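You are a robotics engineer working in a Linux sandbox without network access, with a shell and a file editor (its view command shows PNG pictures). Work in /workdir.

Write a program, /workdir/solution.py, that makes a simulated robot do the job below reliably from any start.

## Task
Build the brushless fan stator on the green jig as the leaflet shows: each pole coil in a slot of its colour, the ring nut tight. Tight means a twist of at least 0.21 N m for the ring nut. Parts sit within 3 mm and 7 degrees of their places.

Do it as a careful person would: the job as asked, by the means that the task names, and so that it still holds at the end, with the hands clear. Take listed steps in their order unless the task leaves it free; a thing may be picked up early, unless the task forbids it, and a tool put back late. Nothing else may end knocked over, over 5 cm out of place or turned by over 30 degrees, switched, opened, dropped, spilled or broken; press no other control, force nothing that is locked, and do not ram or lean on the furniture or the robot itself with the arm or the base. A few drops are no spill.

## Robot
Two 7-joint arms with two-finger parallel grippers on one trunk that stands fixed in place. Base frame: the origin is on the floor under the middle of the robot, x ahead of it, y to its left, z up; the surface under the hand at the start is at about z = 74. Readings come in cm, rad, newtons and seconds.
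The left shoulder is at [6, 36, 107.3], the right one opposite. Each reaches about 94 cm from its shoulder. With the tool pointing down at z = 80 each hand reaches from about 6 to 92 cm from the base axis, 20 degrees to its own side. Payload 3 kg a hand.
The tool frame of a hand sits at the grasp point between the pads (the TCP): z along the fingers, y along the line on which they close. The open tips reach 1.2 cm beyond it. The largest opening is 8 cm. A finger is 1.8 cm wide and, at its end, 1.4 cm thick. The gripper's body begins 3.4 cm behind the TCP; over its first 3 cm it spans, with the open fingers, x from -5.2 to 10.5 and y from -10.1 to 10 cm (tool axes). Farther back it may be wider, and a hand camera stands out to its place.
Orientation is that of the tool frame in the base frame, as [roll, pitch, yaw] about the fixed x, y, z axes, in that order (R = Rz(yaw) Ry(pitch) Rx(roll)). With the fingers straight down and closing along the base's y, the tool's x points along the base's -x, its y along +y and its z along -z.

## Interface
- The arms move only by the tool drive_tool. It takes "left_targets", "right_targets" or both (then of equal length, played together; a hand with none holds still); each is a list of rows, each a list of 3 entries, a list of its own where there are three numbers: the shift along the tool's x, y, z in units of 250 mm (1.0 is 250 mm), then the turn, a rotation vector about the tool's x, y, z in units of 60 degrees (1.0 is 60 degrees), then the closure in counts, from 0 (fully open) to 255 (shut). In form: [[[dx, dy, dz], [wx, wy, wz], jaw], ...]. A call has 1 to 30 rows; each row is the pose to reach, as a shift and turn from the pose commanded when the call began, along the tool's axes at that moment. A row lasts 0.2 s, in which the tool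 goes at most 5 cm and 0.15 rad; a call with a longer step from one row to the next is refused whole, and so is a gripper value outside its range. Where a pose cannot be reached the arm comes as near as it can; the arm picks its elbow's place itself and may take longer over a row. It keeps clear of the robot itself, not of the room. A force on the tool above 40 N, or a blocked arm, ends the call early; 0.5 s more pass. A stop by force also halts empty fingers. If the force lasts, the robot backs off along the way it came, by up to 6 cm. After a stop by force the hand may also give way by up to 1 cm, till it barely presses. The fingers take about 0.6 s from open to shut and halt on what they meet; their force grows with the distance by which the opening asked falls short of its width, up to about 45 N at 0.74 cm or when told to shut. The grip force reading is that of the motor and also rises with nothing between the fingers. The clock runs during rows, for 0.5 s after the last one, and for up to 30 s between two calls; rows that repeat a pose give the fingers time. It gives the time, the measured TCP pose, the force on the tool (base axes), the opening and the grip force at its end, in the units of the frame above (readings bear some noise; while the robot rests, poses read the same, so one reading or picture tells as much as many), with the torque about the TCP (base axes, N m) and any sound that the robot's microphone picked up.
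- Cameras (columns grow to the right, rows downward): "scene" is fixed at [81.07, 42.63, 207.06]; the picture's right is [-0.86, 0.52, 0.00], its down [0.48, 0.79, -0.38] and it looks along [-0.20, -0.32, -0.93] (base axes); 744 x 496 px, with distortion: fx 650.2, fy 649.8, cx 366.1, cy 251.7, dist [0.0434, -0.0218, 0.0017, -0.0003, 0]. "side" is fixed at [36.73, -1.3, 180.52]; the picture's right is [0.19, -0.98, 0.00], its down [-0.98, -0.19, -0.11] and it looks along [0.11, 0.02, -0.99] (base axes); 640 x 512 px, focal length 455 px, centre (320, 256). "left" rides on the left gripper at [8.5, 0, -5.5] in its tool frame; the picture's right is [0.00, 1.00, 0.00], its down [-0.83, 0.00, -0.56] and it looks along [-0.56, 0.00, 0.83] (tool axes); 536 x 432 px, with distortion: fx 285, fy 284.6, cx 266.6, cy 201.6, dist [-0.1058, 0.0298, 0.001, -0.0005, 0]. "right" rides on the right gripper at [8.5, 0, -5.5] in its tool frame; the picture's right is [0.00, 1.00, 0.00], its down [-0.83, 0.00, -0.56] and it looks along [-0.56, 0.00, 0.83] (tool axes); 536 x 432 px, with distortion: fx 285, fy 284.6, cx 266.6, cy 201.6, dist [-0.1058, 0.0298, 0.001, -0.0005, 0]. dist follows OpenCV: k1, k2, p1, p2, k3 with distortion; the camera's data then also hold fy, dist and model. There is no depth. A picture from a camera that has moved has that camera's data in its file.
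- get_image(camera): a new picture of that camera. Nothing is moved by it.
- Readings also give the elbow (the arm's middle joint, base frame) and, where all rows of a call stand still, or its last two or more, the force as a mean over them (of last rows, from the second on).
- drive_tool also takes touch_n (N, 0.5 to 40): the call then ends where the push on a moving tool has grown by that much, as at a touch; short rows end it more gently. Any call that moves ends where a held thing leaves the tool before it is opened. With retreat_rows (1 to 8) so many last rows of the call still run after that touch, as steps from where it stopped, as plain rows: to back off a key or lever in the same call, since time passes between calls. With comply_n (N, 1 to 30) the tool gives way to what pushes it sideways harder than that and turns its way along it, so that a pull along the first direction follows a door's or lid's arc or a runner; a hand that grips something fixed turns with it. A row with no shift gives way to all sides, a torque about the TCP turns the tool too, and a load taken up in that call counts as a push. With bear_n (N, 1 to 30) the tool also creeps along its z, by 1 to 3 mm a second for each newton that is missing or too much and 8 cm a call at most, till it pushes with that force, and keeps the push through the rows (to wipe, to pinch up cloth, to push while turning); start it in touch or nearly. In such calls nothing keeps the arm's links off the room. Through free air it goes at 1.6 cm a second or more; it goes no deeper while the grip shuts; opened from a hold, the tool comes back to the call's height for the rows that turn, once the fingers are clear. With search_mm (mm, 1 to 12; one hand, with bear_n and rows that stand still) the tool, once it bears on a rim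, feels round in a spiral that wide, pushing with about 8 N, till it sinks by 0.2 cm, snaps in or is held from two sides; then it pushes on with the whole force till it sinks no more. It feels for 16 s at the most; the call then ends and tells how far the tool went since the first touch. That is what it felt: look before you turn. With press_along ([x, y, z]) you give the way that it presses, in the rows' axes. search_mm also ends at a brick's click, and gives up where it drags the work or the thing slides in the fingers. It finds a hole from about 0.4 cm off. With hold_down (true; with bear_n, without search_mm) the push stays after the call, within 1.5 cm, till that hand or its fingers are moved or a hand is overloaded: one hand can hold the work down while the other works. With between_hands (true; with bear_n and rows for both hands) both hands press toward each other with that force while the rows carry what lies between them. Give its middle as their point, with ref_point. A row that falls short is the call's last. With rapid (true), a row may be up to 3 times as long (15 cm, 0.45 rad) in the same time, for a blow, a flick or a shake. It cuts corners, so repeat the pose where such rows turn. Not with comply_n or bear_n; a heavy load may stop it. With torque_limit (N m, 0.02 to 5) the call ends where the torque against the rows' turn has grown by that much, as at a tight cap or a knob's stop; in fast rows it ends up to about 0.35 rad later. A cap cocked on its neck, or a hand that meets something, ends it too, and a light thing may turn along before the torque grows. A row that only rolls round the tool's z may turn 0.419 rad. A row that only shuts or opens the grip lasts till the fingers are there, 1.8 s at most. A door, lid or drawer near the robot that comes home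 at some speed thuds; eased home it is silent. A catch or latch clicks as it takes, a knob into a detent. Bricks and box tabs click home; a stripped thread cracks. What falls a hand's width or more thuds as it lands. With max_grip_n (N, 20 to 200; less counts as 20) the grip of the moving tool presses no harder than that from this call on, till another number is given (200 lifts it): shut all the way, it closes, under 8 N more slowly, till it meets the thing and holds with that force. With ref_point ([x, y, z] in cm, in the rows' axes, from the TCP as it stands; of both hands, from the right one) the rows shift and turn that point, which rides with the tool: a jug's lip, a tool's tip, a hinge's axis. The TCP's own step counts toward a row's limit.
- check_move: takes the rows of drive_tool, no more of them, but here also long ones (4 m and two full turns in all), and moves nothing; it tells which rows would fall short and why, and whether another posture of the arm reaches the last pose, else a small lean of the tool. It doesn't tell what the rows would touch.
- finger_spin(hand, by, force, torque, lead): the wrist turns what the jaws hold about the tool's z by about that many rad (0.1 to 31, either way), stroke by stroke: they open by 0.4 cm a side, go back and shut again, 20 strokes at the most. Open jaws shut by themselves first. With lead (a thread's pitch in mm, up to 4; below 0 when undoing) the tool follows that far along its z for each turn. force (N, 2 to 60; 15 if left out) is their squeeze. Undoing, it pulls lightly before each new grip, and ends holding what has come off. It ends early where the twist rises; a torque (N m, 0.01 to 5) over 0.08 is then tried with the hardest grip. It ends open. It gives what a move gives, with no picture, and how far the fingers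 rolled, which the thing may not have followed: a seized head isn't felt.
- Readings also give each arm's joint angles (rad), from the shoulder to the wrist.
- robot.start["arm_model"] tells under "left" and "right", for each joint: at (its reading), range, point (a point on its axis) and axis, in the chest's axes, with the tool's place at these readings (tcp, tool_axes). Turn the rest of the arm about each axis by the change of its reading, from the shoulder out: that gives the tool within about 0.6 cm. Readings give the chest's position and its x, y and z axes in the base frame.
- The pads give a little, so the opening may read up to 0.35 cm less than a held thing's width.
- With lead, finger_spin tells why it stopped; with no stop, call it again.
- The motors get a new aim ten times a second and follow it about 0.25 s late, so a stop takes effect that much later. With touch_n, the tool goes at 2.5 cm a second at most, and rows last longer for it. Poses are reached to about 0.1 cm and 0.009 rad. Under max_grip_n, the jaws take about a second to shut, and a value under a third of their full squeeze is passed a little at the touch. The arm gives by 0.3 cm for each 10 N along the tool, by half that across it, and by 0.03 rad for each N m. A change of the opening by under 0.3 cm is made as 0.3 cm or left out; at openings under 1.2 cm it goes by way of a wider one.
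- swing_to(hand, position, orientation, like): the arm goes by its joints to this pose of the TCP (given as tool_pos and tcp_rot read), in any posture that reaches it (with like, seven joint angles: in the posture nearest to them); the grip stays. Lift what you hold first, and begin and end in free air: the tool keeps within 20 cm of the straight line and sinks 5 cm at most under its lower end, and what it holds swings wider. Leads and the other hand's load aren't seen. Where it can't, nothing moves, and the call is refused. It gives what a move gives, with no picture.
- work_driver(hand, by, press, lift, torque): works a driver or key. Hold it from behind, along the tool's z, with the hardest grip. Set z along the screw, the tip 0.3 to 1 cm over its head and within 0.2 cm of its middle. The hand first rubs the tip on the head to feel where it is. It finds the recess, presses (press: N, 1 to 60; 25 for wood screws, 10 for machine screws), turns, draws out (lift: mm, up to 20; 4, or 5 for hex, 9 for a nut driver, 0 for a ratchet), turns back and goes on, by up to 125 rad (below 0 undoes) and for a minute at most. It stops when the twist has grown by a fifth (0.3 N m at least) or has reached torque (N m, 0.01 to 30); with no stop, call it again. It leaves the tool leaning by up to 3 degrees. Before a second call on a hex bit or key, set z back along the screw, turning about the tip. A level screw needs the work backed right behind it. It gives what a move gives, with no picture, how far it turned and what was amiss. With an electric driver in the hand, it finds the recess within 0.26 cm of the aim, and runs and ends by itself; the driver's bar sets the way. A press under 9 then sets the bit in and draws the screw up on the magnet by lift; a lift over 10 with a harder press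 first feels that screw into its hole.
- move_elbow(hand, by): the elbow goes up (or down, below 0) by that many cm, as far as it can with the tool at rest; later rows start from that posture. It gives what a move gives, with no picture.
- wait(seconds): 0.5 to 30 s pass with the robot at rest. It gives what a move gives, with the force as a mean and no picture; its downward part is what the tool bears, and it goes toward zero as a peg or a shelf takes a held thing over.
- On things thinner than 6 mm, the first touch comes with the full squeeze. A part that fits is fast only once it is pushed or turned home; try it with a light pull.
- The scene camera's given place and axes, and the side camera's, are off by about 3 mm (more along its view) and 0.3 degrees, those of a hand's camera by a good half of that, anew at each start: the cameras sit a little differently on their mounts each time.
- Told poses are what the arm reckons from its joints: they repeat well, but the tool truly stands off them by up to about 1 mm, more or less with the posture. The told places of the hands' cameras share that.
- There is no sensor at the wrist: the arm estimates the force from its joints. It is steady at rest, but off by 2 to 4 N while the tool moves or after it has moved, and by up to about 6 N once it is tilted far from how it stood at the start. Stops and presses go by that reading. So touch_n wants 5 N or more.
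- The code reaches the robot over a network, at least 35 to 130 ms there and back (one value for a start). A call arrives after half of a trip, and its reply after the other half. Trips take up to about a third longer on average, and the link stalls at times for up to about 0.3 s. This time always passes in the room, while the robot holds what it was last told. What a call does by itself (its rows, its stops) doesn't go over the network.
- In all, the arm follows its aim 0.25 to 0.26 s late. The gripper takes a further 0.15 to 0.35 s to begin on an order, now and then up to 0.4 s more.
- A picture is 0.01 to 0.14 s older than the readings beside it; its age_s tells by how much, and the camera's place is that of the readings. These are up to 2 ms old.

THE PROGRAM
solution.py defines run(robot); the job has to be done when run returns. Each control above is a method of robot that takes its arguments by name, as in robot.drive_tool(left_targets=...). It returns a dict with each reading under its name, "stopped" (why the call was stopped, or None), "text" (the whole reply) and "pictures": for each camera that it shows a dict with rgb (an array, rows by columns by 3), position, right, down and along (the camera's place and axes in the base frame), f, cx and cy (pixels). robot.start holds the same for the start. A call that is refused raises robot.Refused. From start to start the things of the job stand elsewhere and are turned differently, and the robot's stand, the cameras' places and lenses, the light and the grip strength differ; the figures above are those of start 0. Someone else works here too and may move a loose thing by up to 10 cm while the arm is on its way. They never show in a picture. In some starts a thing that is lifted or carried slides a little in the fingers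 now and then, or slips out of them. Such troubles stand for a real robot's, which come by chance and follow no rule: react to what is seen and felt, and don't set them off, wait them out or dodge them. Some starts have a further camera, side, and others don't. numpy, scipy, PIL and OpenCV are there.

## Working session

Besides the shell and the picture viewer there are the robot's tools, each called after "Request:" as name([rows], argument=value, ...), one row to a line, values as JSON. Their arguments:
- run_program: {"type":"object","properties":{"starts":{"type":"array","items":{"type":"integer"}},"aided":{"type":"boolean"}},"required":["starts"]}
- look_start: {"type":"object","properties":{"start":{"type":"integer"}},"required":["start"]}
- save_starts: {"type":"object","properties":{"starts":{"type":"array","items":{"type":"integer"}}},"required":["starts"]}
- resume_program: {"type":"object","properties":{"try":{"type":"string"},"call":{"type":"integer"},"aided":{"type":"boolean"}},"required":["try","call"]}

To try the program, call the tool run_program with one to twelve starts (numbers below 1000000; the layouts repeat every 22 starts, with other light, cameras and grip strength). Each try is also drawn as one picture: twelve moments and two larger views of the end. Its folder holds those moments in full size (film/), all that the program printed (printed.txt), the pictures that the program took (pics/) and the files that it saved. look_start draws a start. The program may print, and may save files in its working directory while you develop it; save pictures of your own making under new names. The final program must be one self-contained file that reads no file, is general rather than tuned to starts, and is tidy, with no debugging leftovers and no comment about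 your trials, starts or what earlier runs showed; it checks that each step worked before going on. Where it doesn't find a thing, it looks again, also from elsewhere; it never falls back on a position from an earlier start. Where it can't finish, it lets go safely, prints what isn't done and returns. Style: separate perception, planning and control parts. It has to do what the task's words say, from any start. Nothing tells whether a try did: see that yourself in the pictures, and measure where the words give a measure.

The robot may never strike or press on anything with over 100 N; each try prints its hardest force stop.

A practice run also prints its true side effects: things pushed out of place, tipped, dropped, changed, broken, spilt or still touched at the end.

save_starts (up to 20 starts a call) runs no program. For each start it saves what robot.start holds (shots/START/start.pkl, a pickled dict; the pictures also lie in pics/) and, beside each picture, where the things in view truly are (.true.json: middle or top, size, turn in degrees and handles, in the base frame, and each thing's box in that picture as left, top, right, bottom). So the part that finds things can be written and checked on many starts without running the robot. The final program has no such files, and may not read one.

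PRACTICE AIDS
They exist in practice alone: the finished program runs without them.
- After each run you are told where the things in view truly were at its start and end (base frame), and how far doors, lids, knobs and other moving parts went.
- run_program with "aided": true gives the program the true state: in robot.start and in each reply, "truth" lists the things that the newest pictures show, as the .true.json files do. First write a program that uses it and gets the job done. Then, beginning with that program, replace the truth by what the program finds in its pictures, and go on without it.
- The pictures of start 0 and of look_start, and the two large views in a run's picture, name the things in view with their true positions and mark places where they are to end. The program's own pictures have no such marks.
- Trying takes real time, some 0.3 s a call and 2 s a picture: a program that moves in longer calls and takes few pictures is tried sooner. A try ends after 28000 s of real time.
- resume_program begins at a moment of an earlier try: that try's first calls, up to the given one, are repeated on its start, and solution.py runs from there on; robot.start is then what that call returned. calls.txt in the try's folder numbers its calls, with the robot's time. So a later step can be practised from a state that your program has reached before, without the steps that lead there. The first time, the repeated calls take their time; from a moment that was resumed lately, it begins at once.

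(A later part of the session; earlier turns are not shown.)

```bash
cd /workdir/runs; sed -n '/DROP clamp/,$p' 019_start16/log.txt | cut -c1-200 | head -14; grep -n "" 019_start16/calls.txt | sed -n '325,332p' | cut -c1-300; echo; sed -n '/DROP clamp/,$p' 019_start18/log.txt | cut -c1-200 | head -12; echo;  sed -n '/DROP ring/,$p' 019_start19/log.txt | cut -c1-200 | head -30
```

```text
853 c303 DROP clamp disc (62.56 -22.15 89.43|0 -0 0) r 6.0
858 c306 PRINT Setback with the clamp disc: dropped on purpose
863 c310  revise pic64  ['(58.23 -31.10 74.70|180 0 -0) q0.98 TRUE [58.3, -31.0, 74.7] y178.0 t180'] cpu 1
863 c310 CHOOSE clamp disc (58.23 -31.10 74.70|180 0 -0) right stage pick (58.23 -31.45 75.84|-180 30 -90) w5.8 f0.3 goal (56.00 -32.00 76.85|96 0 59) t180>96 cpu 1
872 c313  revise pic65  ['(58.23 -31.00 74.63|-180 -0 -1) q0.77 TRUE [58.3, -31.0, 74.7] y178.0 t180'] cpu 1
872 c313 CHOOSE clamp disc (58.23 -31.00 74.63|-180 -0 -0) right stage pick (58.01 -31.00 75.73|180 -50 -0) w5.8 f0.3 goal (56.00 -32.00 76.84|-180 84 -60) t180>96 cpu 1
886 c317  revise pic66  ['(58.21 -31.10 74.67|180 -0 -0) q0.91 TRUE [58.3, -31.0, 74.7] y178.0 t180'] cpu 1
892 c319  feel False [ 0.01 -0.02  0.08] z75.85
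894 c320  grasp gap 5.68 (-0.77 -0.00 0.93|tip -130.4)
910 c324  feel True [0.01 0.08 0.43] z77.20
912 c326 CHOOSE clamp disc (56.00 -32.00 76.84|-180 84 -60) left stage pick (55.96 -31.93 77.02|180 25 119) w5.8 f0.3 goal (50.00 -28.00 75.67|-0 20 -1) t96>20 cpu 2
926 c328 PRINT Setback with the clamp disc: the left arm fell short
928 c330 PRINT Setback with the clamp disc: the left arm fell short
930 c332 PRINT Setback with the clamp disc: the left arm fell short
325:325 911.0 s drive_tool
326:326 912.4 s drive_tool
327:327 919.9 s drive_tool
328:328 925.9 s drive_tool
329:329 927.1 s drive_tool
330:330 927.9 s drive_tool
331:331 929.4 s drive_tool
332:332 930.2 s drive_tool

902 c352 DROP clamp disc (70.67 -13.80 91.91|-12 1 -0) r 1.5
907 c355 PRINT Setback with the clamp disc: dropped on purpose
912 c359  revise pic59  ['(71.19 -21.49 74.64|-179 0 0) q0.87 TRUE [71.2, -21.4, 74.7] y-7.0 t180'] cpu 1
912 c359 CHOOSE clamp disc (71.19 -21.49 74.64|-179 0 0) right stage pick (71.20 -21.84 75.77|180 30 -90) w5.8 f0.3 goal (68.00 -28.00 76.84|97 0 90) t179>97 cpu 1
920 c362  revise pic60  ['(71.14 -21.47 74.69|180 -1 -1) q0.77 TRUE [71.2, -21.4, 74.7] y-7.0 t180'] cpu 0
925 c364  feel False [ 0.04 -0.03 -0.05] z75.77
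926 c365  grasp gap 5.66 (0.22 0.00 1.13|tip 150.6)
936 c367 PRINT Setback with the clamp disc: the right arm fell short
939 c369  feel False [ 0.16 -0.02  3.63] z79.13
945 c373  revise pic61  ['(69.23 -26.01 74.70|179 1 2) q0.94 TRUE [69.2, -25.9, 74.7] y136.0 t180'] cpu 1
945 c373 CHOOSE clamp disc (69.23 -26.01 74.70|179 1 2) right stage pick (69.25 -26.36 75.81|-180 30 -88) w5.8 f0.3 goal (68.00 -28.00 76.86|95 0 91) t179>95 cpu 2
948 c374 PRINT Setback with the clamp disc: the right arm fell short

909 c348 DROP ring nut (70.50 -8.07 90.12|-1 -21 2) r 11.9
914 c351 PRINT Setback with the ring nut: dropped on purpose
919 c355  revise pic62  ['(82.64 -15.59 75.45|-174 86 77) q0.78 TRUE [83.1, -15.9, 75.4] y-26.0 t90'] cpu 1
919 c355 CHOOSE ring nut (82.64 -15.59 75.45|-174 86 77) right stage pick (81.99 -16.69 76.29|170 -55 70) w3.0 f0.9 goal (76.00 -16.00 74.89|-5 10 55) t94>11 cpu 17
946 c359  revise pic63  ['(83.06 -15.97 75.49|45 89 -70) q0.88 TRUE [83.1, -15.9, 75.4] y-26.0 t90'] cpu 1
952 c361  feel False [0.05 0.11 0.02] z76.45
953 c362 PRINT Setback with the ring nut: the fingers didn't get hold of it
963 c367  revise pic64  ['(81.35 -11.46 75.44|-176 89 130) q0.84 TRUE [81.5, -11.7, 75.4] y36.0 t90'] cpu 1
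963 c367 CHOOSE ring nut (81.35 -11.46 75.44|-176 89 130) right stage pick (80.71 -11.77 76.56|-168 10 -152) w1.8 f0.6 goal (76.00 -14.00 75.46|85 79 94) t91>89 cpu 17
985 c370  revise pic65  ['(81.49 -11.72 75.46|148 89 -85) q0.84 TRUE [81.5, -11.7, 75.4] y36.0 t90'] cpu 1
985 c370 CHOOSE ring nut (81.49 -11.72 75.46|132 89 -102) right stage pick (80.56 -10.89 76.22|-171 -50 -51) w3.0 f1.1 goal (76.00 -14.00 74.91|5 11 82) t91>12 cpu 16
1009 c373  revise pic66  ['(81.42 -11.68 75.48|13 89 139) q0.86 TRUE [81.5, -11.7, 75.4] y36.0 t90'] cpu 1
1014 c375  feel False [0.04 0.01 0.  ] z76.27
1016 c376 PRINT Setback with the ring nut: the fingers didn't get hold of it
1024 c380  revise pic67  ['(83.56 -14.33 74.73|-0 -0 4) q0.86 TRUE [83.7, -14.3, 74.7] y147.0 t180'] cpu 1
1024 c380 CHOOSE ring nut (83.56 -14.33 74.73|-0 -0 4) right stage pick (82.68 -14.39 75.79|-180 20 -176) w2.9 f0.3 goal (76.00 -14.00 74.73|-0 -0 64) t0>0 cpu 1
1029 c383  revise pic68  ['(83.50 -14.39 74.73|-0 0 2) q0.88 TRUE [83.7, -14.3, 74.7] y147.0 t180'] cpu 1
1034 c385  feel False [0.03 0.02 0.02] z75.81
1036 c386  grasp gap 2.76 (-0.45 -0.00 1.28|tip -20.0)
1042 c388  feel False [0.05 0.04 0.38] z75.76
1045 c390 CHOOSE ring nut (76.00 -14.00 74.73|0 0 64) right final pick (76.00 -14.00 75.73|-180 0 -116) w2.9 f0.0 goal (65.71 3.02 85.40|0 0 60) t0>0 cpu 0
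1048 c393  revise pic69  ['(76.13 -13.92 74.73|-0 0 -9) q0.93 '] cpu 1
1053 c395  feel False [-0.04 -0.06  0.08] z75.81
1054 c396  grasp gap 2.81 (-0.08 0.00 1.06|tip 0.0)
1058 c398  hold pic70 (-0.33 0.00 1.34|tip 4.6) gap 2.83 q0.76 (65.96 3.25 86.65|0 -5 60) TRUE [65.9, 3.2, 86.9] y-157.0 t180 cpu 0
1065 c403  feel False [0.02 0.07 0.04] z86.50
1068 c406  DONE pic71 ring nut q0.37 [ 0.    0.   -0.27] 2deg TRUE [65.7, 3.0, 84.3] y-157.0 t180
1072 c409  feel False [ 0.02  0.05 -0.07] z86.33
1077 c412  FELT ring nut False
1077 c412 PRINT Setback with the ring nut: it isn't on its seat
```

View /workdir/runs/019_start16/film.png

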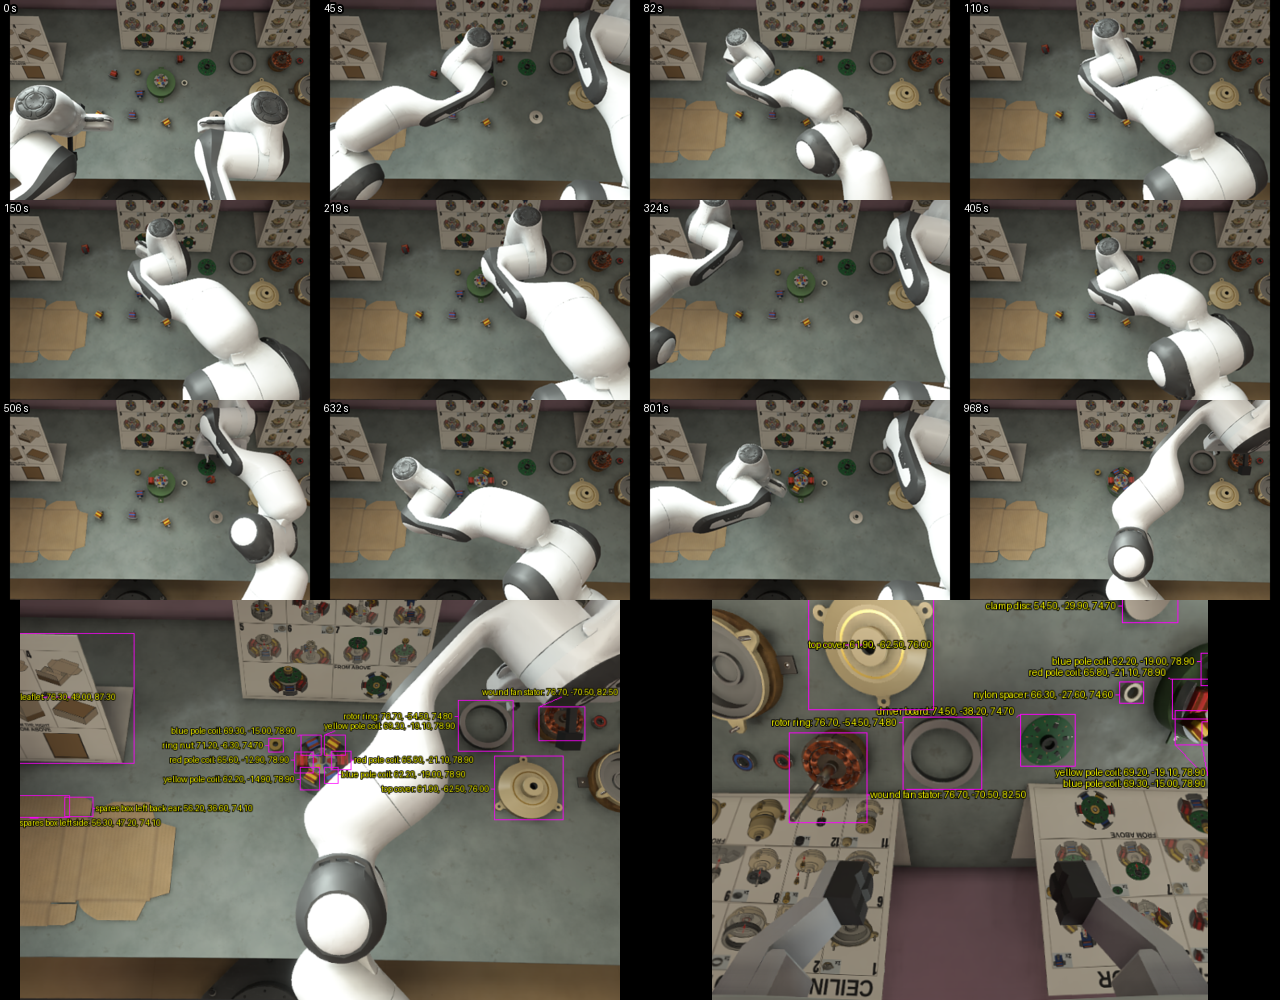

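```bash
cd /workdir/my; ls; wc -l src/*; cat build.py; cat ed.py; cat log.py; cat drop.py
```

```text
a.png
b.png
build.py
cal4.npy
collect.py
dev.py
drop.py
e.py
ed.py
explib.py
geom.py
layouts.pkl
log.py
mont.py
reach_test.py
rep.py
rep2.py
scenes0.png
scenes12.png
scenes18.png
scenes6.png
sol.py
src
src_v1
t1.py
t10.py
t11.py
t12.py
t13.py
t14.py
t15.py
t16.py
t17.py
t18.py
t19.py
t2.py
t20.py
t3.py
t4.py
t5.py
t6.py
t7.py
t8.py
t9.py
tail_a.py
   90 src/10_base.py
  236 src/20_shapes.py
  151 src/30_views.py
  253 src/35_find.py
  122 src/40_scene.py
   76 src/50_reach.py
  311 src/60_plan.py
  118 src/70_arm.py
  413 src/80_job.py
 1770 total
import glob,sys
src=''.join(open(f).read() for f in sorted(glob.glob('/workdir/my/src/[0-9]*.py'))).rstrip()+'\n'
open('/workdir/my/sol.py','w').write(src)
if len(sys.argv)>1:
    for tail in sys.argv[2:]: src+='\n\n'+open(tail).read()
    open('/workdir/solution.py','w').write(src)
def sub(name,*pairs):
    import glob
    p=glob.glob(f'/workdir/my/src/{name}*.py')[0] if name[0].isdigit() else '/workdir/my/'+name
    s=open(p).read()
    for a,b in zip(pairs[::2],pairs[1::2]):
        assert s.count(a)==1,(name,s.count(a),a[:80])
        s=s.replace(a,b)
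    open(p,'w').write(s)
def between(name,start,end,new):
    import glob
    p=glob.glob(f'/workdir/my/src/{name}*.py')[0]; s=open(p).read()
    assert s.count(start)==1,(name,s.count(start),start)
    i=s.index(start); j=s.index(end,i+len(start)) if end else len(s)
    open(p,'w').write(s[:i]+new+s[j:])
_run = run
SKIP_NUT = True
def run(robot):
    import json, time, sys, traceback
    out = open("log.txt", "w"); pics = open("pics.jsonl", "w"); state = dict(t=0, n=0, truth=[], call=0)
    def say(*a):
        out.write(f"{state['t']:.0f} c{state['call']} " + " ".join(str(x) for x in a) + "\n"); out.flush()
    def P(p):
        if p is None: return "None"
        e = Rotation.from_matrix(p[:3, :3]).as_euler("xyz", degrees=True)
        return "(%.2f %.2f %.2f|%.0f %.0f %.0f)" % (*p[:3, 3], *e)
    def H(p):
        return "(%.2f %.2f %.2f|tip %.1f)" % (*p[:3, 3], np.degrees(np.arctan2(p[0, 2], -p[2, 2])))
    def true_near(pos, name=None):
        c = [t for t in state["truth"] if "centre" in t and (name is None or t["name"].replace(" pole", "") == name)]
        if not c: return ""
        t = min(c, key=lambda t: np.linalg.norm(np.array(t["centre"]) - pos))
        return f"TRUE {t['centre']} y{t.get('yaw')} t{t.get('tilt')}"
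    class Spy:
        def __getattr__(self, name):
            f = getattr(robot, name)
            if name in ("start", "Refused"): return f
            def call(**k):
                r = f(**k); state["call"] += 1; state["t"] = r.get("t", state["t"]); state["text"] = r.get("text", "")
                if name == "get_image":
                    state["n"] += 1; state["truth"] = r.get("truth", [])
                    a = B[0].arms[k["camera"]]
                    pics.write(json.dumps(dict(n=state["n"], call=state["call"], side=a.side, gap=a.gap, mount=a.mount_error.tolist(), by=[sys._getframe(i).f_code.co_name for i in (2, 3, 4)],
                        load=B[0].load and [B[0].load.kind.name, B[0].load.pose.tolist()], truth=[t for t in state["truth"] if "centre" in t])) + "\n"); pics.flush()
                elif r.get("stopped") and "force on the tool changed" not in r["stopped"]: say("STOP", r["stopped"][:70], P(B[0].arm.pose), [r.get(B[0].arm.side + k) for k in ("_tool_pos", "_finger_gap", "_finger_force")])
                return r
            return call
    B = []
    def wrap(owner, name, after):
        get = (lambda: owner[name]) if isinstance(owner, dict) else (lambda: getattr(owner, name))
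        f = get()
        def g(*a, **k):
            t = time.process_time(); r = f(*a, **k); after(r, time.process_time() - t, *a, **k); return r
        owner.__setitem__(name, g) if isinstance(owner, dict) else setattr(owner, name, g)
    G = globals()
    wrap(Builder, "__init__", lambda r, t, s, *a: B.append(s))
    wrap(Builder, "get_bearings", lambda r, t, s: say("bearings", {k: P(v) for k, v in s.hubs.items()}, [a.mount_error.round(2).tolist() for a in s.arms.values()], "|".join(f"{p.kind.name} {p.quality:.2f} {p.position[:2].round(0)}" for p in s.scene.loose), f"cpu {t:.0f}"))
    wrap(Builder, "choose", lambda r, t, s, k: say("CHOOSE", k.name, P(r[0].pose), r[1].side, "final" if r[1].final else "stage", "pick", P(r[0].pose @ r[1].grip.pose), "w%.1f" % r[1].grip.width, "f%.1f" % r[1].grip.flaw, "goal", P(r[1].goal), "t%.0f>%.0f" % (np.degrees(tilt_of(r[0].pose)), np.degrees(tilt_of(r[1].goal))), f"cpu {t:.0f}"))
    wrap(Scene, "revise", lambda r, t, s, v, xy, rad, k, *j: say(f" revise pic{state['n']}", "jig" * any(j), [f"{P(p.pose)} q{p.quality:.2f} {true_near(p.position, k.name)}" for p in r], f"cpu {t:.0f}"))
    wrap(Scene, "revise_jig", lambda r, t, s, v, k: say(f" JIG pic{state['n']}", [f"{P(p.pose)} q{p.quality:.2f} s{p.shown:.2f} {true_near(p.position, k.name)}" for p in s.loose if p.perched], true_near(s.hub[:3, 3] + 2 * Z, k.name), f"cpu {t:.0f}"))
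    wrap(Builder, "grasp", lambda r, t, s, *a: say(" grasp gap", s.arm.gap, H(s.load.pose)))
    wrap(G, "measure_hold", lambda r, t, v, k, e: say(f" hold pic{state['n']}", H(r), "gap", B[0].arm.gap, "q%.2f" % judge(v, k, v.tool @ r).quality, P(v.tool @ r), true_near((v.tool @ r)[:3, 3], k.name), f"cpu {t:.0f}"))
    wrap(G, "measure_hub", lambda r, t, v, h: B[0].load and say(" hub", None if r is None else (r[:3, 3] - h[:3, 3]).round(2)))
    wrap(Arm, "feel", lambda r, t, s, target, **k: say(" feel", r, (s.pose[:3, 3] - target[:3, 3]).round(2), "z%.2f" % s.pose[2, 3]))
    wrap(Arm, "spin", lambda r, t, s, *a, **k: say(" spin", P(s.pose), r, " ".join(l for l in state["text"].split("\n") if not l.startswith(("left_", "right_", "chest")))))
    wrap(Arm, "feel_round", lambda r, t, s: say(" ROUND", P(s.pose)))
    wrap(Arm, "untwist", lambda r, t, s: say(" PRINT untwist", s.joints))
    wrap(Builder, "feels_seated", lambda r, t, s, k, m: say(" FELT", k.name, r))
    wrap(G, "measure_nut", lambda r, t, *a: say(" NUT", r, true_near(np.zeros(3), "ring nut"), true_near(np.zeros(3), "driver board")))
    wrap(G, "measure_seated", lambda r, t, v, k, seat: sys._getframe(2).f_code.co_name == "looks_seated" and say(f" DONE pic{state['n']}", k.name, "q%.2f" % r.quality, (r.position - seat[:3, 3]).round(2), "%.0fdeg" % np.degrees(angle_between(nearest_alike(k, r.pose, seat), seat)), true_near(seat[:3, 3], k.name)))
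    if "hook" in G: hook(B, say, P)
    if SKIP_NUT: Builder.tighten = lambda *a: None
    import builtins
    G["print"] = lambda *a: (say("PRINT", *a), builtins.print(*a))
    try: _run(Spy())
    except Exception: say(traceback.format_exc()); raise
    say("END")
def hook(B, say, P):
    rng = np.random.default_rng(); count = {}; travel = Builder.travel
    def dropping(self, goal):
        arm, key = self.arm, len(self.scene.fitted) if self.scene else -1
        if not self.load or not self.move or not self.move.final or count.get(key, 0) >= 1 or self.load.kind.name not in DROP_KINDS or rng.random() > DROP_P:
            return travel(self, goal)
        way = route(arm.side, arm.pose, goal, self.scene.obstacles(), arm.gap, self.load)
        if way is None: return travel(self, goal)
        count[key] = count.get(key, 0) + 1
        poses = [arm.pose]
        for w in way: poses += glide(arm.side, poses[-1], w, 1.5)
        near = [i for i, p in enumerate(poses) if i > 2 and np.linalg.norm(p[:2, 3] - self.scene.hub[:2, 3]) < 7.5]
        i = rng.choice(near) if near and rng.random() < DROP_DECK else rng.integers(3, len(poses))
        arm.drive(poses[1:i + 1])
        if rng.random() < DROP_TILT:
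            want = raised(arm.pose, rng.uniform(2, 5))
            arm.follow([want])
            want = want @ turn(X * rng.uniform(-25, 25) * DEG) @ turn(Y * rng.uniform(-40, 40) * DEG)
            if np.isfinite(strain(arm.side, want)) and clearance(self.scene.obstacles(), want, 8, self.load) > 0.5:
                with suppress(Setback): arm.follow([want])
        say("DROP", self.load.kind.name, P(arm.pose @ self.load.pose), "r %.1f" % np.linalg.norm(arm.pose[:2, 3] - self.scene.hub[:2, 3]))
        arm.open_to(7); self.load = None
        arm.follow([raised(arm.pose, 2)]); arm.open_to(1.4)
        raise Setback("dropped on purpose")
    Builder.travel = dropping
DROP_P, DROP_DECK, DROP_TILT = 0.8, 0.4, 0.75
DROP_KINDS = [k.name for k in KINDS]
```

```bash
cd /workdir/my; cat src/10_base.py src/20_shapes.py src/30_views.py
```

```text
"""Builds the brushless fan stator on the green jig, in the order of the leaflet.

Lengths are in cm and angles in rad. A pose is a 4 x 4 matrix, in the base frame unless its name says otherwise.
The file has five parts: shapes, perception, planning, control and the job itself.
"""
import copy
import itertools
from contextlib import suppress
from dataclasses import dataclass, replace
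from functools import cached_property, lru_cache

import cv2
import numpy as np
from scipy import ndimage
from scipy.spatial import cKDTree
from scipy.spatial.transform import Rotation

X, Y, Z = np.eye(3)
DEG = np.pi / 180
SIDES = ("left", "right")


def shift(x=0.0, y=0.0, z=0.0):
    pose = np.eye(4)
    pose[:3, 3] = x, y, z
    return pose


def turn(rotation_vector):
    pose = np.eye(4)
    pose[:3, :3] = cv2.Rodrigues(np.asarray(rotation_vector, float))[0]
    return pose


def frame(x_axis, y_axis, z_axis, origin=(0, 0, 0)):
    pose = np.eye(4)
    pose[:3] = np.column_stack([x_axis, y_axis, z_axis, origin])
    return pose


def inverse(pose):
    return frame(*pose[:3, :3], -pose[:3, 3] @ pose[:3, :3])


def place(pose, points):
    return points @ pose[:3, :3].T + pose[:3, 3]


def moved_to(pose, origin):
    return frame(*pose[:3, :3].T, origin)


def rotation_between(first, second):
    """The rotation vector, in the first pose's axes, that turns it into the second."""
    return Rotation.from_matrix(first[:3, :3].T @ second[:3, :3]).as_rotvec()


def angle_between(first, second):
    return np.linalg.norm(rotation_between(first, second))


def distance_between(first, second):
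    return np.linalg.norm(first[:3, 3] - second[:3, 3])


def tilt_of(pose):
    return np.arccos(np.clip(pose[2, 2], -1, 1))


def yaw_of(pose):
    return np.arctan2(pose[1, 0], pose[0, 0])


def unit(vectors):
    return vectors / (np.linalg.norm(vectors, axis=-1, keepdims=True) + 1e-12)


def wrapped(angle, period=2 * np.pi):
    return (angle + period / 2) % period - period / 2


def turn_onto(source, target):
    """The least turn that takes one unit vector onto another."""
    axis = np.cross(source, target)
    return turn(unit(axis) * np.arctan2(np.linalg.norm(axis), source @ target))


def ramp(value, low, high):
    return np.clip((value - low) / (high - low), 0, 1)


# ======================================================================================================================
# Shapes: the parts as the leaflet draws them, the jig and the hand
# ======================================================================================================================

TABLE_Z = 74.0
JIG_RADIUS, JIG_TOP = 6.4, 77.2
HUB_TOP, SHAFT_TOP = 79.6, 85.25
LEAFLET_LENGTH, LEAFLET_LEAN = 30.0, 30 * DEG
COLOURS = ("red", "yellow", "blue")
SLOT_COLOURS = COLOURS * 2      # counterclockwise from the hub's x axis, 60 degrees apart
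THREAD_PITCH_MM = 1.75
TIGHT_NUT_Z = 84.33


def rectangle(x_from, x_to, half_width):
    return [(x_from, -half_width), (x_to, -half_width), (x_to, half_width), (x_from, half_width)]


def trapezoid(x_from, half_width_from, x_to, half_width_to):
    return [(x_from, -half_width_from), (x_to, -half_width_to), (x_to, half_width_to), (x_from, half_width_from)]


def circle(radius, corners=32):
    angles = np.arange(corners) * 2 * np.pi / corners
    return radius * np.column_stack([np.cos(angles), np.sin(angles)]) * 2 / (1 + np.cos(np.pi / corners))


def spread(start, end, spacing):
    """Evenly spaced points between two points, the ends left out."""
    count = max(1, round(np.linalg.norm(np.subtract(end, start)) / spacing))
    return start + np.subtract(end, start) * ((np.arange(count) + 0.5) / count)[:, None]


class Prism:
    """A convex solid: a counterclockwise outline drawn out along z, then put at a pose. It may have a bore."""

    def __init__(self, material, outline, low, high, at=np.eye(4), bore=0.0, outlined=True):
        self.material, self.outline, self.low, self.high = material, np.array(outline, float), low, high
        self.at, self.bore, self.outlined = at, bore, outlined
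        along = unit(np.roll(self.outline, -1, axis=0) - self.outline)
        self.sides = np.column_stack([along[:, 1], -along[:, 0], np.zeros(len(along))])
        self.side_offsets = np.sum(self.sides[:, :2] * self.outline, axis=1)
        self.normals = np.vstack([self.sides, Z, -Z]) @ at[:3, :3].T
        self.offsets = np.r_[self.side_offsets, high, -low] + self.normals @ at[:3, 3]
        self.corners = place(at, np.array([(*xy, z) for z in (low, high) for xy in self.outline]))

    def blocks(self, points, eye):
        """Which of the points lie inside the solid, or behind it as seen from the eye."""
        depth = self.offsets - 0.004 - points @ self.normals.T
        rate = unit(eye - points) @ self.normals.T
        limit = depth / np.where(np.abs(rate) < 1e-9, 1e-9, rate)
        enters = np.where(rate < 0, limit, 0).max(axis=1)
        leaves = np.where(rate >= 0, limit, np.inf).min(axis=1)
        return enters < leaves

    def edges(self, spacing):
        """Rows of point, tangent, the normals of the two faces that meet there, and whether they form a crease."""
        rows = []
        rims = [(self.outline, 1)] + ([(circle(self.bore, 16), -1)] if self.bore else [])
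        for outline, outward in rims:
            for start, end in zip(outline, np.roll(outline, -1, axis=0)):
                tangent = unit(np.r_[end - start, 0])
                side = outward * np.cross(tangent, Z)
                for z, face in ((self.low, -Z), (self.high, Z)):
                    points = spread(np.r_[start, z], np.r_[end, z], spacing)
                    rows += [(point, tangent, face, side if outward > 0 else face, True) for point in points]
        if self.high - self.low > spacing:
            for corner, side, before in zip(self.outline, self.sides, np.roll(self.sides, 1, axis=0)):
                points = spread(np.r_[corner, self.low], np.r_[corner, self.high], spacing)
                rows += [(point, Z, side, before, side @ before < 0.6) for point in points]
        points, *directions, crease = map(np.array, zip(*rows))
        return (place(self.at, points), *(d @ self.at[:3, :3].T for d in directions), crease)

    def surface(self, spacing):
        """Rows of point, normal and the area that the point stands for."""
        rows = []
        low, high = self.outline.min(axis=0), self.outline.max(axis=0)
        xs, ys = (spread([a], [b], spacing)[:, 0] for a, b in zip(low, high))
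        cell = np.prod(high - low) / len(xs) / len(ys)
        for xy in itertools.product(xs, ys):
            if np.all(self.sides[:, :2] @ xy < self.side_offsets) and np.hypot(*xy) >= self.bore:
                rows += [((*xy, self.high), Z, cell), ((*xy, self.low), -Z, cell)]
        heights = spread([self.low], [self.high], spacing)[:, 0]
        for start, end, side in zip(self.outline, np.roll(self.outline, -1, axis=0), self.sides):
            line = spread(start, end, spacing)
            cell = np.linalg.norm(end - start) * (self.high - self.low) / len(line) / len(heights)
            rows += [((*xy, z), side, cell) for xy in line for z in heights]
        points, normals, areas = map(np.array, zip(*rows))
        return place(self.at, points), normals @ self.at[:3, :3].T, areas


def block(low, high, at):
    outline = [(low[0], low[1]), (high[0], low[1]), (high[0], high[1]), (low[0], high[1])]
    return Prism("any", outline, low[2], high[2], at)


def hidden(prisms, points, eye):
    return np.any([prism.blocks(points, eye) for prism in prisms], axis=0)


class Shape:
    """A thing made of prisms, with sample points on its edges and on its faces."""

    def __init__(self, prisms, spacing=0.2):
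        self.prisms, self.spacing = prisms, spacing
        self.corners = np.vstack([prism.corners for prism in prisms])
        self.bounds = np.array([self.corners.min(axis=0), self.corners.max(axis=0)])
        edges = [prism.edges(spacing) for prism in prisms if prism.outlined]
        self.edge_points, self.tangents, self.face_a, self.face_b, self.crease = map(np.concatenate, zip(*edges))
        faces = [prism.surface(1.75 * spacing) for prism in prisms]
        self.face_points, self.face_normals, self.face_areas = map(np.concatenate, zip(*faces))
        self.face_materials = np.concatenate([[p.material] * len(f[0]) for p, f in zip(prisms, faces)])
        self.points = np.vstack([self.corners, self.face_points[::5]])
        self.skin = np.vstack([self.edge_points, self.face_points])

    def edges_seen_from(self, eye):
        sight = eye - self.edge_points
        front_a, front_b = np.sum(sight * self.face_a, axis=1) > 0, np.sum(sight * self.face_b, axis=1) > 0
        index = np.flatnonzero((front_a != front_b) | (self.crease & front_a))
        index = index[~hidden(self.prisms, self.edge_points[index], eye)]
        return self.edge_points[index], self.tangents[index]

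    def faces_seen_from(self, eye):
        """Points, their materials and their areas square to the line of sight."""
        facing = np.sum(unit(eye - self.face_points) * self.face_normals, axis=1)
        index = np.flatnonzero(facing > 0.1)
        index = index[~hidden(self.prisms, self.face_points[index], eye)]
        return self.face_points[index], self.face_materials[index], (self.face_areas * facing)[index]


def coil_shape(colour):
    """x runs from the dovetail to the pole shoe; the coloured band lies over the top."""
    def winding(half_width, bottom, top, bevel=0.15):
        return [(-half_width + bevel, bottom), (half_width - bevel, bottom), (half_width, bottom + bevel),
                (half_width, top - bevel), (half_width - bevel, top), (-half_width + bevel, top),
                (-half_width, top - bevel), (-half_width, bottom + bevel)]

    along_x = frame(Y, Z, X)
    shoe = [(np.sqrt(6.0 ** 2 - y ** 2) - 4.0, y) for y in np.linspace(-2.28, 2.28, 10)]
    return Shape([
        Prism("steel", trapezoid(-2.0, 0.5, -1.0, 0.33), -0.7, 0.7),
        Prism("steel", rectangle(-1.0, -0.8, 0.33), -0.7, 0.7),
        Prism(colour, rectangle(-0.8, -0.63, 1.325), -1.49, 1.49),
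        Prism("copper", winding(1.22, -1.4, 1.4), -0.63, 1.28, along_x),
        Prism(colour, winding(1.28, 0.1, 1.45), -0.06, 0.71, along_x),
        Prism(colour, rectangle(1.28, 1.45, 1.325), -1.49, 1.49),
        Prism("steel", [(1.45, -2.25)] + shoe + [(1.45, 2.25)], -0.7, 0.7)])


def hub_shape():
    """The origin is the middle of the hub's top, and x points at a red slot."""
    prisms = [Prism("steel", circle(0.85, 16), 0, 3.9, outlined=False),
              Prism("steel", circle(0.7, 16), 3.9, SHAFT_TOP - HUB_TOP, outlined=False)]
    for slot, colour in enumerate(SLOT_COLOURS):
        prisms.append(Prism(colour, trapezoid(1.055, 0.384, 1.915, 0.742), 0.05, 0.06, turn(Z * slot * 60 * DEG)))
    return Shape(prisms, spacing=0.1)


def board_shape():
    """x points at a chip."""
    chips = [Prism("black", rectangle(2.35, 3.05, 0.35), -0.54, -0.4, turn(Z * k * 60 * DEG)) for k in range(6)]
    return Shape([Prism("board", circle(4.2), -0.7, -0.54), Prism("black", circle(1.2), -0.54, 0.7, bore=0.8), *chips],
                 spacing=0.3)


@dataclass(frozen=True, eq=False)
class Kind:
    """A kind of part. Its pose has the origin at its middle, and z up when it stands as it is to be fitted."""
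    name: str
    shape: Shape
    signature: str          # the material that tells it from the other things
    radius: float           # of the patch of that material
    period: float           # the turn about z after which it looks the same; 0 if round
    rests: tuple            # the directions that can point down where it lies, the right one first
    seat_z: float           # the height of its middle once it is put on the stator
    width: float            # as the fingers hold it for fitting

    @property
    def is_coil(self):
        return self.signature in COLOURS

    @property
    def balance(self):
        """Its centre of mass."""
        return 0.3 * X * self.is_coil

    @property
    def signature_height(self):
        return 1.9 if self.is_coil else 0.7

    def resting(self, rest, yaw, xy, floor=TABLE_Z):
        pose = turn(Z * yaw) @ (turn(X * np.pi) if rest[2] > 0.99 else turn_onto(unit(np.array(rest, float)), -Z))
        return shift(*xy, floor - place(pose, self.shape.corners)[:, 2].min()) @ pose


COIL_RESTS = (-Z, Z, X, -X, *((x, side * y, side * z) for side in (1, -1) for x, y, z in (
    (-0.38, 0.925, 0), (0.71, 0, 0.7), (-0.55, 0, 0.83), (0, 0.68, 0.73), (0, 0.68, -0.73))))
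RING_LEANS = ((0.4, 0, -0.92), (0.75, 0, -0.66), (0.5, 0, 0.87))        # of a ring that is propped on something
COILS = [Kind(f"{colour} coil", coil_shape(colour), colour, 1.4, 360 * DEG, COIL_RESTS, 78.9, 2.67)
         for colour in COLOURS]
DISC = Kind("clamp disc", Shape([Prism("steel", circle(2.9), -0.7, -0.45, bore=0.8),
                                 Prism("steel", circle(1.3), -0.45, 0.7, bore=0.8)], spacing=0.25),
            "steel", 2.6, 0, (-Z, Z, *RING_LEANS), 80.3, 2.5)
SPACER = Kind("nylon spacer", Shape([Prism("white", circle(1.28), -0.6, 0.6, bore=0.8)]),
              "white", 1.3, 0, (-Z, X, *RING_LEANS[:2]), 81.6, 2.4)
BOARD = Kind("driver board", board_shape(), "board", 3.8, 60 * DEG, (-Z, Z, *RING_LEANS), 82.9, 2.25)
NUT = Kind("ring nut", Shape([Prism("brass", circle(1.45), -0.47, 0.72, bore=0.62),
                              Prism("brass", circle(0.9), -0.73, -0.47, bore=0.62, outlined=False)]),
           "brass", 1.4, 0, (-Z, Z, X, *RING_LEANS), 85.4, 2.93)
KINDS = COILS + [DISC, SPACER, BOARD, NUT]
LEAFLET_ORDER = [coil for coil in COILS for _ in range(2)] + [DISC, SPACER, BOARD, NUT]
HUB = hub_shape()

CAMERA_IN_TOOL = frame(Y, unit(np.array([-0.8268, 0, -0.5625])), unit(np.array([-0.5625, 0, 0.8268])), (8.5, 0, -5.5))
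FULL_GAP = 8.0


@lru_cache(maxsize=64)
def hand_boxes(gap):
    """The hand as boxes along the tool's axes, each a lower and an upper corner; the first two are the pads."""
    def both_fingers(inner, outer, back, front):
        inner, outer = gap / 2 + inner, gap / 2 + outer
        return [[(-0.9, inner, back), (0.9, outer, front)], [(-0.9, -outer, back), (0.9, -inner, front)]]

    fingers = both_fingers(0, 1.5, -0.7, 1.2) + both_fingers(0.3, 2.2, -1.6, -0.7) + both_fingers(0.3, 2.7, -3.4, -1.6)
    return np.array(fingers + [
        [(-1.5, -10.2, -4.0), (1.5, 10.2, -3.4)],       # body, widening toward the wrist
        [(-1.9, -10.2, -6.5), (1.9, 10.2, -4.0)],
        [(-2.5, -10.2, -11.0), (2.5, 10.2, -6.5)],
        [(-5.3, -1.7, -8.6), (-1.9, 1.7, -4.4)],        # box at the back
        [(2.0, -0.7, -10.0), (8.2, 0.7, -6.8)],         # camera stalk
        [(7.7, -1.4, -8.5), (11.0, 1.4, -4.9)],         # camera
        [(-4.7, -4.7, -28.0), (4.7, 4.7, -11.0)],       # wrist
        [(-3.0, -9.2, -16.5), (3.0, 9.2, -11.0)]])


# ======================================================================================================================
# Perception
# ======================================================================================================================

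def sample(image, pixels):
    """Bilinear samples of an image; pixels has any shape that ends in (column, row)."""
    flat = np.ascontiguousarray(pixels, np.float32).reshape(-1, pixels.shape[-2], 2)
    values = cv2.remap(image, flat, None, cv2.INTER_LINEAR, borderMode=cv2.BORDER_REPLICATE)
    return values.reshape(pixels.shape[:-1] + image.shape[2:])


def chroma(rgb):
    """Red and blue against green, as one complex number: its angle is the hue and its size the saturation."""
    logs = np.log(rgb + 0.08)
    return logs[..., 0] - logs[..., 1] + 1j * (logs[..., 2] - logs[..., 1])


# Hue and its spread in degrees, and the saturation from which it counts, all against the table's colour.
HUES = {"red": (-3, 13, 0.35), "copper": (-28, 22, 0.3), "yellow": (-78, 14, 0.35), "brass": (-68, 18, 0.16),
        "blue": (100, 35, 0.22), "board": (-149, 13, 0.2), "jig": (-124, 13, 0.16)}


class View:
    """A picture from a hand's camera. The mount error is that camera's offset from its told place, in tool axes."""

    def __init__(self, picture, gap, mount_error, table):
        told = frame(*(picture[key] for key in ("right", "down", "along", "position")))
        self.tool = told @ inverse(CAMERA_IN_TOOL)
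        self.camera = self.tool @ shift(*mount_error) @ CAMERA_IN_TOOL
        self.eye = self.camera[:3, 3]
        self.focal = np.array([picture["f"], picture.get("fy", picture["f"])])
        self.centre = np.array([picture["cx"], picture["cy"]])
        self.distortion = np.array(picture.get("dist", [0] * 5), float)
        self.rgb = cv2.GaussianBlur(np.asarray(picture["rgb"], np.float32), (0, 0), 0.7) / np.float32(table)
        self.glare = ramp((self.rgb * np.float32(table))[..., :2].min(axis=2), 225, 245)
        self.size = np.array(self.rgb.shape[1::-1])
        self.level = cv2.GaussianBlur(self.rgb.mean(axis=2), (0, 0), 2.5) + 0.18
        self.blockers = [block(low, high, self.tool) for low, high in hand_boxes(gap)[:8]]

    def past(self, solids):
        """The same picture, knowing that these solids hide what lies behind them."""
        view = copy.copy(self)
        view.blockers = self.blockers + solids
        return view

    @cached_property
    def likeness(self):
        """For each material, how much each pixel looks like it, from 0 to 1."""
        colour, smooth = chroma(self.rgb), chroma(cv2.GaussianBlur(self.rgb, (0, 0), 1.2))
        saturation, hue, grey = np.abs(colour), np.angle(colour), self.rgb.mean(axis=2)
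        maps = {name: ramp(saturation, low / 2, low * 1.25) * np.exp(-(wrapped(hue - mid * DEG) / (wide * DEG)) ** 2 / 2)
                for name, (mid, wide, low) in HUES.items()}
        maps["brass"] = np.maximum(maps["brass"], 0.65 * self.glare)
        around = cv2.medianBlur(np.uint8(np.clip(100 * grey, 0, 255)), 91) / 100
        pale = 1 - ramp(saturation, 0.2, 0.3)
        maps["white"] = pale * ramp(grey / (around + 0.02), 1.05, 1.3)
        maps["black"] = (1 - ramp(grey, 0.45, 0.65)) * (1 - ramp(saturation, 0.3, 0.6))
        maps["steel"] = pale * (0.4 + 0.6 * np.maximum(ramp(smooth.real, 0.03, 0.08), maps["white"]))
        maps["paper"] = (1 - ramp(np.abs(smooth.imag), 0.1, 0.14)) * pale * ramp(grey, 0.5, 0.7)
        plain = 1 - ramp(ndimage.gaussian_gradient_magnitude(grey, 1.0) / self.level, 0.02, 0.04)
        maps["table"] = plain * (1 - ramp(np.abs(smooth), 0.05, 0.09)) * (grey > 0.2) * (grey < 1.5)
        return {name: np.float32(values) for name, values in maps.items()}

    @cached_property
    def clear(self):
        """1 where the picture isn't covered by the hand."""
        mask = np.ones(self.rgb.shape[:2], np.float32)
        for prism in self.blockers[:6]:
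            cv2.fillConvexPoly(mask, cv2.convexHull(np.int32(self.project(prism.corners))), 0)
        mask[int(self.project(place(self.tool, np.array([1.5, 0, -3.4])))[1]) - 6:] = 0
        mask[[0, -1]], mask[:, [0, -1]] = 0, 0
        return mask

    def project(self, points):
        local = (points - self.eye) @ self.camera[:3, :3]
        depth = np.maximum(local[..., 2], 1e-3)
        x, y = np.clip(local[..., 0] / depth, -3, 3), np.clip(local[..., 1] / depth, -3, 3)
        k1, k2, p1, p2, k3 = self.distortion
        r2 = x * x + y * y
        radial = 1 + r2 * (k1 + r2 * (k2 + r2 * k3))
        bent = [x * radial + 2 * p1 * x * y + p2 * (r2 + 2 * x * x), y * radial + 2 * p2 * x * y + p1 * (r2 + 2 * y * y)]
        return np.stack(bent, axis=-1) * self.focal + self.centre

    def shows(self, points):
        """Which of the points lie in the picture and aren't hidden."""
        pixels = self.project(points)
        return np.all((pixels > 3) & (pixels < self.size - 4), axis=1) & ~hidden(self.blockers, points, self.eye)

    def edges_of(self, shape, pose):
        """The shape's edge points that the picture should show, and the edges' normals in the picture."""
        points, tangents = shape.edges_seen_from(place(inverse(pose), self.eye))
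        points, tangents = place(pose, points), tangents @ pose[:3, :3].T
        shown = self.shows(points)
        points, tangents = points[shown], tangents[shown]
        along = unit(self.project(points + 0.05 * tangents) - self.project(points))
        return points, along[:, ::-1] * (1, -1)

    def steepness(self, pixels, normals, grey_weight=1.0):
        """How steeply the picture changes across the given normals; a change of colour counts double."""
        step = sample(self.rgb, pixels + 0.6 * normals) - sample(self.rgb, pixels - 0.6 * normals)
        grey = step.mean(axis=-1, keepdims=True)
        return np.linalg.norm(grey_weight * grey + 2 * (step - grey), axis=-1) / (1.2 * np.sqrt(3))


def table_colour(picture):
    """The commonest colour of the table straight ahead of the robot. All other colours are judged against it."""
    view = View(picture, FULL_GAP, np.zeros(3), np.ones(3))
    points = np.array([(x, y, TABLE_Z) for x in np.arange(38, 75, 0.5) for y in np.arange(-14, 14, 0.5)])
    pixels = sample(cv2.blur(view.rgb, (5, 5)), view.project(points[view.shows(points)]))
    colour = np.median(pixels, axis=0)
    for tolerance in (0.2, 0.1, 0.06, 0.06):
        colour = np.median(pixels[np.abs(chroma(pixels / colour)) < tolerance], axis=0)
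    return colour


def fit_edges(view, shape, pose, give, axes=np.eye(3), reach=4.0, grey_weight=1.0):
    """Moves a pose till the shape's edges lie on the picture's.

    give holds how far the pose is likely to be off: three shifts along the axes, three turns about them.
    reach is how far off the edges may lie at first, in pixels.
    """
    steps = np.diag([0.01] * 3 + [0.002] * 3)
    total = np.zeros(6)

    def stepped(step):
        return moved_to(turn(axes @ step[3:]) @ pose, pose[:3, 3] + axes @ step[:3])

    for count, width in enumerate(np.r_[np.geomspace(reach, 1.0, 8), [1.0] * 4]):
        if count % 3 == 0:
            points, normals = view.edges_of(shape, pose)
            local = place(inverse(pose), points)
        if len(local) < 12:
            break
        pixels = view.project(place(pose, local))
        offsets = np.linspace(-2.5, 2.5, 21) * width
        across = normals[:, None]
        contrast = view.steepness(pixels[:, None] + offsets[:, None] * across, across, grey_weight)
        contrast /= sample(view.level, pixels[:, None])
        pull = contrast ** 2 * np.exp(-0.5 * (offsets / width) ** 2) + 1e-9
        miss = pull @ offsets / pull.sum(axis=1)
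        weight = pull.max(axis=1) / (pull.max(axis=1) + 0.04 ** 2) / (1 + (miss / (0.7 * width)) ** 2)
        slopes = np.column_stack([np.sum((view.project(place(stepped(s), local)) - pixels) * normals, axis=1) / s.sum()
                                  for s in steps])
        stiffness = np.diag((2 * width / np.asarray(give)) ** 2)
        step = np.linalg.solve(slopes.T * weight @ slopes + stiffness,
                               slopes.T @ (1.3 * weight * miss) - stiffness @ total)
        total += step
        pose = stepped(step)
    return pose
```

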